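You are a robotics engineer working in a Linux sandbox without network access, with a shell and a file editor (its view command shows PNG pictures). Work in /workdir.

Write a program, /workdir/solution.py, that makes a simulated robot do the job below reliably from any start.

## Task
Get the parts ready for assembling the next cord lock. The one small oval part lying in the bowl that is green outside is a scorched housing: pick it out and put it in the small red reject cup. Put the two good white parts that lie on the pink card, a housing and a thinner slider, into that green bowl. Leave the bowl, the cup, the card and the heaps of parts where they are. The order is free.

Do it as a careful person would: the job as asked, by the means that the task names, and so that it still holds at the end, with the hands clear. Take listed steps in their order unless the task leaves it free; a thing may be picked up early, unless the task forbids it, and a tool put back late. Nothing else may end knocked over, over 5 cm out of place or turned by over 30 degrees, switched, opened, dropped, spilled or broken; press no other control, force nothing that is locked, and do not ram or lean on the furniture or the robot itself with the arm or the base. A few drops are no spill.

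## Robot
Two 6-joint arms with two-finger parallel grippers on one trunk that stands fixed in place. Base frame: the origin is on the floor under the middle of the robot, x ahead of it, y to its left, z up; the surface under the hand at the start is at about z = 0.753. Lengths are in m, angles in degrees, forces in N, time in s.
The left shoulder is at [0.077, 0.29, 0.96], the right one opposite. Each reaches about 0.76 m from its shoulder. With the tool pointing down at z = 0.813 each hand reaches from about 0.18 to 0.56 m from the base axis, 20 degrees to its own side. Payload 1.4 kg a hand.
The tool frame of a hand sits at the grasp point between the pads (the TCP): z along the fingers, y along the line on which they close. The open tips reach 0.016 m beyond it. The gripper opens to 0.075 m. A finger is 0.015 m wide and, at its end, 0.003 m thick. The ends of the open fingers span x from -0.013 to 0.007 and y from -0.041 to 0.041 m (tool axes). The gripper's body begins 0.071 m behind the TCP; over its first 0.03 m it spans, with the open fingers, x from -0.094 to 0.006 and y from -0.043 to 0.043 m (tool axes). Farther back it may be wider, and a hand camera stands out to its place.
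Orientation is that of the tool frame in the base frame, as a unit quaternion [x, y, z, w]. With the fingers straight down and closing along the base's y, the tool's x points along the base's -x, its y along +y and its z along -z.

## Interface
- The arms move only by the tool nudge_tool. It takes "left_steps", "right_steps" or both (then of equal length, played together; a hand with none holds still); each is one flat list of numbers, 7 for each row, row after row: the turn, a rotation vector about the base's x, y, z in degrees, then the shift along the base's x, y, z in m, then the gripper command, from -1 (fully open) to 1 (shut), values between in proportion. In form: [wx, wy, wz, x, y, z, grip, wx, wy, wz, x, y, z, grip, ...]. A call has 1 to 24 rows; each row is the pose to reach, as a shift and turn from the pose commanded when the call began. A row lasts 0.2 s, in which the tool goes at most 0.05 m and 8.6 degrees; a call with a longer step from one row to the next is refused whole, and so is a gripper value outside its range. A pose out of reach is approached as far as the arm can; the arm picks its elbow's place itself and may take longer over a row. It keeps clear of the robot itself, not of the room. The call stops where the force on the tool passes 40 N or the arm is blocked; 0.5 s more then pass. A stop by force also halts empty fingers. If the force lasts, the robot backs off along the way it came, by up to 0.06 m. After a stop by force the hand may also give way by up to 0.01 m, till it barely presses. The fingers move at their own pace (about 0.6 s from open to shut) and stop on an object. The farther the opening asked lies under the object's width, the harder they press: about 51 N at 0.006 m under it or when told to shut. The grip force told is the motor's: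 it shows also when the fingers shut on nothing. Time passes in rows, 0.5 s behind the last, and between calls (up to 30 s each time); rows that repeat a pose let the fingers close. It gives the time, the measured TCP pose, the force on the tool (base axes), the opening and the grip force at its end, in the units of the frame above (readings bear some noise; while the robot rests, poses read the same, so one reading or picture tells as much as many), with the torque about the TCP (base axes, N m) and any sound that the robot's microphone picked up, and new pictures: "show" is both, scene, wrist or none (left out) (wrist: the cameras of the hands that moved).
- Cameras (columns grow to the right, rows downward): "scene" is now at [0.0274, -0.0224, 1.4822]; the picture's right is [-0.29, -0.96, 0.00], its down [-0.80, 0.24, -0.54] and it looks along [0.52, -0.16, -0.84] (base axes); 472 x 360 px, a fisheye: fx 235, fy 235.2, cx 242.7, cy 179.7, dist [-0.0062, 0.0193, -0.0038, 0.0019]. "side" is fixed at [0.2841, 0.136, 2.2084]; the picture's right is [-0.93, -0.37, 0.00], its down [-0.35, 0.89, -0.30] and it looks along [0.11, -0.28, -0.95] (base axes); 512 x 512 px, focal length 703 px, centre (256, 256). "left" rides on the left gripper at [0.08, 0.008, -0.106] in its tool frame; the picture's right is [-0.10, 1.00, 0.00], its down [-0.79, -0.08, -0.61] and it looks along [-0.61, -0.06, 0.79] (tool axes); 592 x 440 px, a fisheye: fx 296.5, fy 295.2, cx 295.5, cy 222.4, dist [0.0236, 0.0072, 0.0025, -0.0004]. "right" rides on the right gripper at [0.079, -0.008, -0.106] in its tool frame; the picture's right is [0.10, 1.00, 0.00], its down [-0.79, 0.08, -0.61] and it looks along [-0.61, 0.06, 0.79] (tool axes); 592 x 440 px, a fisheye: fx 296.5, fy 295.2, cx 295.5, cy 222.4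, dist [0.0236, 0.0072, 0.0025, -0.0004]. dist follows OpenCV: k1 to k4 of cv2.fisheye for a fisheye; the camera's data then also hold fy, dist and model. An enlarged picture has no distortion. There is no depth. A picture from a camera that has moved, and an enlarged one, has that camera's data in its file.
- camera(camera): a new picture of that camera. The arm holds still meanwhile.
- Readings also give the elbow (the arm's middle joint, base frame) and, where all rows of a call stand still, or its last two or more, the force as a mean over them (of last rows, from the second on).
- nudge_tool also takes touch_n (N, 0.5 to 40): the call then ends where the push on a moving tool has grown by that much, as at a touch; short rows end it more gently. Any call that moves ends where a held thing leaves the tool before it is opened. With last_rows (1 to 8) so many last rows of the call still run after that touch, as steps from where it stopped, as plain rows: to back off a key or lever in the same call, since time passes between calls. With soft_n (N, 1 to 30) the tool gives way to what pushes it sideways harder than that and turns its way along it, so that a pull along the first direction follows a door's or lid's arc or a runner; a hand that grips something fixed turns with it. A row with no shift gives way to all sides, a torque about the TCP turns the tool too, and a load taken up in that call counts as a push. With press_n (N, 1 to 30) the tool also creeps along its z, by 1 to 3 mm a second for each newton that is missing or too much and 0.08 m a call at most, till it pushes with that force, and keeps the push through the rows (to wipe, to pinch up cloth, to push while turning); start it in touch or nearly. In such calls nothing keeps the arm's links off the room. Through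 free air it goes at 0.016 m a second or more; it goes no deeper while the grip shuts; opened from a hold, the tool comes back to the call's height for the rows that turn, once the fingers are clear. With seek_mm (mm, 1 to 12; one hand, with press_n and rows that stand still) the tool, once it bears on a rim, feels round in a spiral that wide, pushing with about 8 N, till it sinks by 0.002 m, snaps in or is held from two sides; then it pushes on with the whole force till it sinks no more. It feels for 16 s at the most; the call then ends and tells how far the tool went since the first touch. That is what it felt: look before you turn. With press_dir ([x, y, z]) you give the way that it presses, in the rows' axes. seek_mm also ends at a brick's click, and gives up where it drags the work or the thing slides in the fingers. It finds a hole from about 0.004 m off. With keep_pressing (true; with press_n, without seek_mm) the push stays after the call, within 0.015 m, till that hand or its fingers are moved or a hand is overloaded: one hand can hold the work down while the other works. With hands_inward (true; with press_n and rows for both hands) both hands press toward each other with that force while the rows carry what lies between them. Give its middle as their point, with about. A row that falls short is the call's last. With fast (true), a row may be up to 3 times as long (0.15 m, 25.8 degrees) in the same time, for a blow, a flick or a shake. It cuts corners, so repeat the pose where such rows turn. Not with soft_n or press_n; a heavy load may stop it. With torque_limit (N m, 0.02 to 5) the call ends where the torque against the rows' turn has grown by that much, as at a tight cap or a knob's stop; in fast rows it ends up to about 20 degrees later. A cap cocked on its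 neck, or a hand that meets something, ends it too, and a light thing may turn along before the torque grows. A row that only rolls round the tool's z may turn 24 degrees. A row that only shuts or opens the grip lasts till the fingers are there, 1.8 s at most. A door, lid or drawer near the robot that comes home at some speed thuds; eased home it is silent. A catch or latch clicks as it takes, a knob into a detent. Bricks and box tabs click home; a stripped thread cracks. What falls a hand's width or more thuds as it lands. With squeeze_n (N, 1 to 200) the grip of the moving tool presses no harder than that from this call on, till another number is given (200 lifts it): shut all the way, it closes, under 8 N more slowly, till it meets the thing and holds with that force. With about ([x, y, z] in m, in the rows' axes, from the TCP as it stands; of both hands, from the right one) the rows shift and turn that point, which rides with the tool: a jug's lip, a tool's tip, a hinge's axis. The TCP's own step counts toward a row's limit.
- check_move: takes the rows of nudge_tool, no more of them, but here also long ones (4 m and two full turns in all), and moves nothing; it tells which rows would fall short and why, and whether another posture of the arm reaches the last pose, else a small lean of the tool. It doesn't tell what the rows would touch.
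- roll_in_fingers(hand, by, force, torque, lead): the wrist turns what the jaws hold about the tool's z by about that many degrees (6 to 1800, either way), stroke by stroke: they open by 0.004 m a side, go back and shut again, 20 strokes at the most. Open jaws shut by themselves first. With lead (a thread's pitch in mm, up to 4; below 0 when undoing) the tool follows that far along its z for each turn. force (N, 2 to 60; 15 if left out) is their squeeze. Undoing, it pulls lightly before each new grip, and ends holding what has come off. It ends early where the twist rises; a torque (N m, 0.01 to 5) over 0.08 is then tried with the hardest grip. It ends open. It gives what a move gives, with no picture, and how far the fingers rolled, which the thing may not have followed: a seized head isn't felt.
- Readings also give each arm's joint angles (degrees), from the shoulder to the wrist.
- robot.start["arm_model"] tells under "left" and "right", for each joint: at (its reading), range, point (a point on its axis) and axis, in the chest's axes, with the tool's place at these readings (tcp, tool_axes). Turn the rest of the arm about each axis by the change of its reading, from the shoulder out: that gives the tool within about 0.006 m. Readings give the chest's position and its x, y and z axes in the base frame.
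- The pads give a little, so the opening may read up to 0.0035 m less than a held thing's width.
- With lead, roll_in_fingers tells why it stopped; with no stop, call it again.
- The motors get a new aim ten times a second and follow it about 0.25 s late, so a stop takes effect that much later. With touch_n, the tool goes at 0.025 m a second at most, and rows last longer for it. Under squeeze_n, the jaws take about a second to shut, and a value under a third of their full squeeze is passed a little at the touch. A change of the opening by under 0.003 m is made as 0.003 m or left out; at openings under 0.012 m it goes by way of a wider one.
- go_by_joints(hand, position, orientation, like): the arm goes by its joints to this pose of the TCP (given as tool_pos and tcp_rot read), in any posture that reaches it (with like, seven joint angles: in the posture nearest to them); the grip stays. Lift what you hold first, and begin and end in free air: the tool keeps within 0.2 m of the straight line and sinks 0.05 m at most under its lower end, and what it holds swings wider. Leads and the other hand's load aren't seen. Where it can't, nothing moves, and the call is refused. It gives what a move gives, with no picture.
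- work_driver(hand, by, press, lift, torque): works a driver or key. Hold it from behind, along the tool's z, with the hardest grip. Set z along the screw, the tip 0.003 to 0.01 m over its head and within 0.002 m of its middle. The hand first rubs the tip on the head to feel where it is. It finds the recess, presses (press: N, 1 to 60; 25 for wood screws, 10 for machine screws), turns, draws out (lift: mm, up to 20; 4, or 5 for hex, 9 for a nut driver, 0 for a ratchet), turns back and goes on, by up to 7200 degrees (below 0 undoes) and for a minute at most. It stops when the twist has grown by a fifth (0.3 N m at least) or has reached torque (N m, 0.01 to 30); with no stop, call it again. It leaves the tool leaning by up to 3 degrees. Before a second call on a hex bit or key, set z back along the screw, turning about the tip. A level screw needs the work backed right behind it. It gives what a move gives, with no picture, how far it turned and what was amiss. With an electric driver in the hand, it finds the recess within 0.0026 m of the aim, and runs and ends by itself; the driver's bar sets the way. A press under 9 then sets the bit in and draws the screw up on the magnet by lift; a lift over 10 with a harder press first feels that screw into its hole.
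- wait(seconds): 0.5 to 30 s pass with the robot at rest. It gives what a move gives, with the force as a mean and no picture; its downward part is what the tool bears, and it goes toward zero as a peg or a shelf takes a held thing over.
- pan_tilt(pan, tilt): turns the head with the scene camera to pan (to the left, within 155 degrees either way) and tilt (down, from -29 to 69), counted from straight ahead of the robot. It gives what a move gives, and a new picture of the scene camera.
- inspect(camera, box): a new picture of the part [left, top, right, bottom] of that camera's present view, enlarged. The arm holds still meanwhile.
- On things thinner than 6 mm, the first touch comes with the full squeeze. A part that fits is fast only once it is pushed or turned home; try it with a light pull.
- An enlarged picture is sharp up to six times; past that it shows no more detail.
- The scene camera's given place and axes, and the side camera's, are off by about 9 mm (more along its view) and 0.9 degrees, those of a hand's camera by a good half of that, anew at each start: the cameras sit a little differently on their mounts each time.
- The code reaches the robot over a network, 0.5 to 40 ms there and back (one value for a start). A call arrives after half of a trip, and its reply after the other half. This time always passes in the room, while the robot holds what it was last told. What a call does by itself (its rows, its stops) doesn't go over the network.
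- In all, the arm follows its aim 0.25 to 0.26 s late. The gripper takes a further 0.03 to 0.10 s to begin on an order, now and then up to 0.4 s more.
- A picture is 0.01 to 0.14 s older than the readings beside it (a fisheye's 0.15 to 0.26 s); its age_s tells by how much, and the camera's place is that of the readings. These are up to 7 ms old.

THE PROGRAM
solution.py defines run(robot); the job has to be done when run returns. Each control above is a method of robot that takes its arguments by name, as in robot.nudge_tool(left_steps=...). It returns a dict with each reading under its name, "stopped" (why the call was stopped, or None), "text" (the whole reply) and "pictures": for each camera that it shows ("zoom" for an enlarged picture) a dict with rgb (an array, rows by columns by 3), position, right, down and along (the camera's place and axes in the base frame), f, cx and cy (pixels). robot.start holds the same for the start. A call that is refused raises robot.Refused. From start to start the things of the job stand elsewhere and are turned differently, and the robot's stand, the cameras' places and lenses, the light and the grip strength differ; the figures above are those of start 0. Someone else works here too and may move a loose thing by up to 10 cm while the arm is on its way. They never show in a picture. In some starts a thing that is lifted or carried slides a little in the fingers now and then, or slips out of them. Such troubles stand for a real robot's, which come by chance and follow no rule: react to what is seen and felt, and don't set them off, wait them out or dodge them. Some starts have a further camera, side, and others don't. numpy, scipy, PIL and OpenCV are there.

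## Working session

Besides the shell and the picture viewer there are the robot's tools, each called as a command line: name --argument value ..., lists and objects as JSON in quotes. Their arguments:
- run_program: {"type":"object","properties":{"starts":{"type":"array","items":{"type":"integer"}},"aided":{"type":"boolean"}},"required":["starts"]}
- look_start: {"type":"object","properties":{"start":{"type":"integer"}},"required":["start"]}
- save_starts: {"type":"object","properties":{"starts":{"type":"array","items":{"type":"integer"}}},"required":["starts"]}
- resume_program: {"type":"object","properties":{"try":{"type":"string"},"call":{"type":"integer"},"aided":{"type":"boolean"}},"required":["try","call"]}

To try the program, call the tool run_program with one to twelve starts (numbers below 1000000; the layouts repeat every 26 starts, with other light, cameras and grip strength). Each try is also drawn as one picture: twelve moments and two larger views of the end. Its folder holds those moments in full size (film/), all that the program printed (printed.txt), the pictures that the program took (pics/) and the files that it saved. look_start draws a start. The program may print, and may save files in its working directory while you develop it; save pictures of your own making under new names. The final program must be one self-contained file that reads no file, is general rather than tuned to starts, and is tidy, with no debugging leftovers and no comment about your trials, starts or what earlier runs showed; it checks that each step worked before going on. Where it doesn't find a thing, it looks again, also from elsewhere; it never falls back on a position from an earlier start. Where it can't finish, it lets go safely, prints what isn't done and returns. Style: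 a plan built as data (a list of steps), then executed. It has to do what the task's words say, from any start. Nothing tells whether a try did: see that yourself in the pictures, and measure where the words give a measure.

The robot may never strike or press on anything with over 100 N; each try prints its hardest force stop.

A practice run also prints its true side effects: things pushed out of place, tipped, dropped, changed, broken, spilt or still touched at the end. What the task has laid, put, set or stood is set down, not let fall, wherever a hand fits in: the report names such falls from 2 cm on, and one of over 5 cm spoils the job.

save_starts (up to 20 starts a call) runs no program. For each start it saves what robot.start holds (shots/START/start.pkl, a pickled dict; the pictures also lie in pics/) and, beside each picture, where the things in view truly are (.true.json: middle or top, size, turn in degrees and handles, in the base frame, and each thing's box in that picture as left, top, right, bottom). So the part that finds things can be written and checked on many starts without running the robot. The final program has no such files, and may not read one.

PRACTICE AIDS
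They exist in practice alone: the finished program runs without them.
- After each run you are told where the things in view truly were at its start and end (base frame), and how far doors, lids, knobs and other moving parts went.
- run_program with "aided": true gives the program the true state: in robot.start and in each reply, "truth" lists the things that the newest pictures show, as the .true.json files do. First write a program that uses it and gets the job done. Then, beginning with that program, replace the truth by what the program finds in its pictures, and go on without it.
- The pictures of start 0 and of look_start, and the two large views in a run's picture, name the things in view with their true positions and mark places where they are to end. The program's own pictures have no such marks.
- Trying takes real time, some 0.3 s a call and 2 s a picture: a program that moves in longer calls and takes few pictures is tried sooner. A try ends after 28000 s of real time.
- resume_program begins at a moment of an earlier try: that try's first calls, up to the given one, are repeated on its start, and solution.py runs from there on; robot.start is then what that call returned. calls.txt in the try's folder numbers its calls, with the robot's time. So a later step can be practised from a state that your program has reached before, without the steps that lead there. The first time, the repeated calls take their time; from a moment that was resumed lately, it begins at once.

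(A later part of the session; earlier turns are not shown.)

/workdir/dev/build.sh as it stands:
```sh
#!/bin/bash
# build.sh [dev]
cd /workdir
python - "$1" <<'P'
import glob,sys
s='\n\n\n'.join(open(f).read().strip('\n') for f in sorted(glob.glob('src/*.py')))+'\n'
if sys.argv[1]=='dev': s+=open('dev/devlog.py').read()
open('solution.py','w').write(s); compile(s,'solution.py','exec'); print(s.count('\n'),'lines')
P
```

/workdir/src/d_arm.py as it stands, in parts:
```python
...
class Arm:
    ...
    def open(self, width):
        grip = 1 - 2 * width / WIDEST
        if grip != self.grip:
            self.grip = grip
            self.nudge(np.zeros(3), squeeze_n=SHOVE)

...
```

```bash
cd /workdir && grep -vE "nudge|check " runs/055_start850653/notes.txt | sed -e 's/  */ /g' | cut -c1-170 | head -60
```

```text
 1 3.1 travel right [ 252. -420. 1026.] miss [-3.2 0.4 1. ] [-26.3 -0.4 0. 94.7 85.5 90.7 -26.2]
 2 5.6 travel left [ 252. 420. 1026.] miss [0.6 1.3 2.6] [-26.5 -0.5 0. 95.3 85.9 90.5 -26.1]
 4 6.8 overlook card[621.1 -8.9] bowl[522.4 141.2] cup[ 434.5 -141.7]
 4 6.8 -- locate
 4 6.8 -- visit
 6 13.6 travel right [468.5 89.8 892.4] miss [-2. -1.5 -0. ] [43.6 53.3 0. 49.6 46.8 89.9 0. ]
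 7 13.6 look right tilt [-3.2 -0.9] shift [ 0. 0. -6.1] bowl[527.9 154.5] card[621.2 0. ]
 8 13.6 parts [527.9 154.5] 0.035 | scorched@[527.5 154.4] 89 bowl 1.57
 8 13.6 -- pick_up
 8 13.6 GRASP left yaw 89 lean 0 op 30 off [0. 0.] cost 0.0
 9 20.2 SHORT row 1 (row 1: joint 4 at its end (1 is at the shoulder); short by 0.008 m and 1.0 degrees)
right jo
 10 20.9 travel right [ 252. -420. 1026.] miss [-3.3 0.6 6.8] [-28. 1.6 0. 92.8 87.6 88. -28.1]
 12 26.8 travel left [509.8 160.1 892. ] miss [ 1.1 -2.2 -4.9] [17. 47.8 0. 55. 66.5 89.7 -0.6]
 13 26.8 look left tilt [-0.6 -2.3] shift [ 0. 0. -14.2] bowl[520.9 157.2] cup[ 433.6 -122.7] card[620.6 7.9]
 14 28.5 travel left [522. 156.9 847. ] miss [-1. -0.3 0.1] [17.1 58.4 0. 43.8 70.3 89.8 -0.1]
 15 28.5 calibrate left False [0. 0. 0.]
 17 32.5 travel left [521.9 157.8 847. ] miss [1.9 0.6 5. ] [16. 57.6 0. 46.3 71.8 96.8 43.3]
 18 32.5 calibrate left False [0. 0. 0.]
 19 36.4 travel left [517.5 160.9 847.3] miss [-1.7 -4. -1.4] [ 16.1 50. 0. 58.8 61. 81.8 -29.3]
 20 36.4 calibrate left False [0. 0. 0.]
 24 45.3 travel left [527.5 156.4 846. ] miss [0.6 0.2 3.2] [ 12.2 55.4 0. 51.1 76.1 90.5 100.9]
 25 45.3 look left tilt [-0.6 -1.5] shift [ 0. 0. -15.6] bowl[529.7 146. ]
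 26 45.3 parts [527.5 154.4] 0.05 | scorched@[529.4 145.6] 91 bowl 1.77
 26 45.3 GRASP left yaw 91 lean 0 op 30 off [0. 0.] cost 0.1
 28 49.8 travel left [529.4 147.6 846. ] miss [0.6 0.1 3. ] [ 13.1 55.4 0. 50.8 75.9 90.1 104. ]
 31 52.7 track scorched@[528.8 143.2] 91 bowl 1.74 from heel [2.8 0. ]
 40 64.8 !! touch_down the left hand meets the ground at a wrong height
 40 64.8 -- recover
 46 75.9 -- locate
 47 75.9 look left tilt [-0.5 -1.4] shift [ 0. 0. -16.3] bowl[528.9 143.5]
 48 75.9 parts [529.4 145.6] 0.05 | scorched@[525.6 143.4] 91 bowl 1.75
 48 75.9 -- pick_up
 48 75.9 GRASP left yaw -83 lean 10 op 30 off [0. 0.] cost 0.7
 50 83.2 travel left [529.9 144. 847. ] miss [-0.8 0.6 -9.5] [16.9 60.5 0. 37.1 76. 95.9 43.3]
 51 83.2 calibrate left False [0. 0. 0.]
 51 83.2 travel left [529.9 144. 847. ] miss [-0.8 0.6 -9.5] [16.9 60.5 0. 37.1 76. 95.9 43.3]
 52 83.2 calibrate left False [0. 0. 0.]
 53 87.9 travel left [529.4 142.5 847. ] miss [-2.1 -1.4 5.1] [ 19.6 61.4 0. 38.6 74.1 83.6 -43.2]
 54 87.9 calibrate left False [0. 0. 0.]
 56 90.9 travel left [526. 140.3 847. ] miss [ 0.2 -0.1 5.5] [ 20.4 60.1 0. 41.1 76. 81.1 -62.2]
 57 90.9 look left tilt [-0.5 -1.8] shift [ 0. 0. -15.8] bowl[529. 163.3] card[628.7 15.6]
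 58 90.9 parts [525.6 143.4] 0.05 | scorched@[526.6 162.9] 91 bowl 1.58
 58 90.9 GRASP left yaw -89 lean 10 op 30 off [0. 0.] cost 0.4
 59 94.1 travel left [526.6 159.7 847. ] miss [ 0.4 3.9 -2.1] [ 18.8 57.8 0. 43.9 76.7 80.6 -70.9]
 60 94.1 look left tilt [-0.6 -1.8] shift [ 0. 0. -15.6] bowl[531. 166.] card[631.9 18.6]
 61 94.1 parts [526.6 162.9] 0.035 | scorched@[528.6 165.4] 91 bowl 1.52
 61 94.1 GRASP left yaw -89 lean 10 op 30 off [0. 0.] cost 0.5
 62 96.6 travel left [528.7 162.3 847. ] miss [ 2.1 -0.5 -1.3] [ 18. 57.7 0. 44.3 76.7 80.5 -70.9]
 65 99.4 track scorched@[527.9 164.3] 92 bowl 1.47 from heel [2.3 0.6]
 74 111.7 !! touch_down the left hand meets the ground at a wrong height
 74 111.7 -- recover
 81 123.9 -- locate
 81 123.9 -- visit
 82 127.5 travel left [512.8 171.2 892. ] miss [0.6 3.2 3.9] [16.4 54.1 0. 42.2 76.4 90.1 -0.3]
 83 127.5 look left tilt [-0.6 -2. ] shift [ 0. 0. -15.9] bowl[521.4 159.3] cup[ 435.4 -121.4] card[621.6 10.9]
 84 127.5 parts [521.4 159.3] 0.035 | scorched@[519. 159.1] 91 bowl 1.74
 84 127.5 -- pick_up
 84 127.5 GRASP left yaw 91 lean 0 op 30 off [0. 0.] cost 1.6
 87 132.9 travel left [522.5 159. 847. ] miss [ 1.1 -0.5 2.3] [16.9 57.4 0. 45.9 69.2 90.1 0.3]
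```

```bash
cd /workdir && cat dev/x.sh; ls dev/ | tr '\n' ' '; echo; python - <<'P'
import glob,re,numpy as np
rows=[];fails={}
for f in sorted(glob.glob('runs/*/notes.txt')):
    for l in open(f):
        m=re.search(r'calibrate (\w+) (True|False) \[(.*?)\]',l)
        if m:
            if m[2]=='True': rows.append((f.split('/')[1],m[1],*map(float,m[3].split())))
            else: fails[(f.split('/')[1],m[1])]=fails.get((f.split('/')[1],m[1]),0)+1
u={}
for r in rows: u[(r[0].split('start')[1],r[1])]=r[2:]
a=np.array(list(u.values())); print(len(a),a.mean(0),a.std(0),a.min(0),a.max(0))
print(sorted(((round(float(np.linalg.norm(v)),1),k,v) for k,v in u.items()),reverse=True)[:10])
print(fails)
P
grep -E "calibrate|feel" runs/055_start850653/notes.txt | awk '{$2="";print}' | uniq -f1 -c | head -30
```

```text
#!/bin/bash
cd /workdir; dev/build.sh dev; cat dev/$1.py >> solution.py; echo "$2" >> solution.py
G.npy build.sh cam.py cols.py cstat.py devlog.py e1.py e2.py e3.py e4.py ed.py geo.py jerr.py jstat.py kfit.py kin.py land.py land2.py last.py lib0.py m1.png m2.png m3.png mk.sh mkset.py mont.py mt.py o1.txt o2.txt ov.py pin.sh pose.py rl.py sn.sh solution_dev019.py solution_v1.py solution_v2.py solution_v3.py summ.py t_227.py t_creep.py t_crop.py t_crop2.py t_find.py t_fit.py t_head.py t_head2.py t_held.py t_lag.py t_land.py t_ov.py t_part.py t_pic.py t_play.py t_play2.py t_rect.py t_shape.py t_shape2.py t_shift.py t_stat.py t_stiff.py t_tip.py t_touch.py t_touch2.py t_track.py x.sh x_body.py x_cloth.py x_cloth2.py x_cup.py x_drop.py x_firm.py x_grip.py x_land.py x_lean.py x_lift.py x_map.py x_moved.py x_pop.py x_shake.py x_side.py y_creep.py 
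71 [-0.80140845  0.12676056  2.54647887] [4.15032641 3.15683733 4.29155184] [-9.4 -6.1 -5.8] [ 9.3  6.3 11.7]
[(13.9, ('41', 'right'), (-8.8, -5.5, 9.3)), (12.8, ('850653', 'left'), (-4.9, -1.5, 11.7)), (12.7, ('13', 'right'), (-5.4, 0.1, 11.5)), (12.3, ('45', 'right'), (-6.0, 5.1, 9.4)), (12.1, ('14', 'right'), (-7.8, -2.9, 8.8)), (11.8, ('30', 'right'), (-8.3, -0.9, 8.4)), (11.7, ('11', 'left'), (-6.8, -4.7, 8.3)), (11.6, ('48', 'left'), (-6.6, -3.4, 8.9)), (11.1, ('25', 'left'), (-9.4, -1.9, 5.6)), (10.4, ('35', 'right'), (-3.6, -0.5, 9.7))]
{('031_start37', 'left'): 1, ('049_start124', 'right'): 1, ('055_start850653', 'left'): 28}
     27 15  calibrate left False [0. 0. 0.]
      1 350  feel [-1.9 -0.2 3. ]
      1 368  feel [-2.9 -0.3 4.8]
      1 385  feel [-2.9 -0.3 4.7]
      1 408  calibrate left False [-2.9 -0.3 4.7]
      1 410  calibrate left True [-4.9 -1.5 11.7]
      1 426  feel [-5.8 -1.6 13.1]
      1 442  feel [-5.7 -1.6 13. ]
      1 520  feel [-6.4 -1.7 14.1]
      1 537  feel [-6.3 -1.6 14. ]
      1 570  feel [-8.4 -1.8 17.3]
      2 587  feel [-9.2 -1.9 18.6]
      1 629  feel [-8.2 -1.8 17.1]
      1 649  feel [-8.9 -1.9 18.1]
      1 665  feel [-9.2 -1.9 18.6]
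      1 684  feel [-8.7 -1.8 17.7]
      1 703  feel [-8.2 -1.8 17. ]
      1 725  feel [-9. -1.9 18.3]
      1 746  feel [-8.5 -1.8 17.5]
      1 774  feel [-9.4 -1.9 18.9]
      1 788  feel [-9.3 -1.9 18.8]
      4 817  feel [-10. -2. 19.8]
      1 891  feel [-9.9 -2. 19.7]
```

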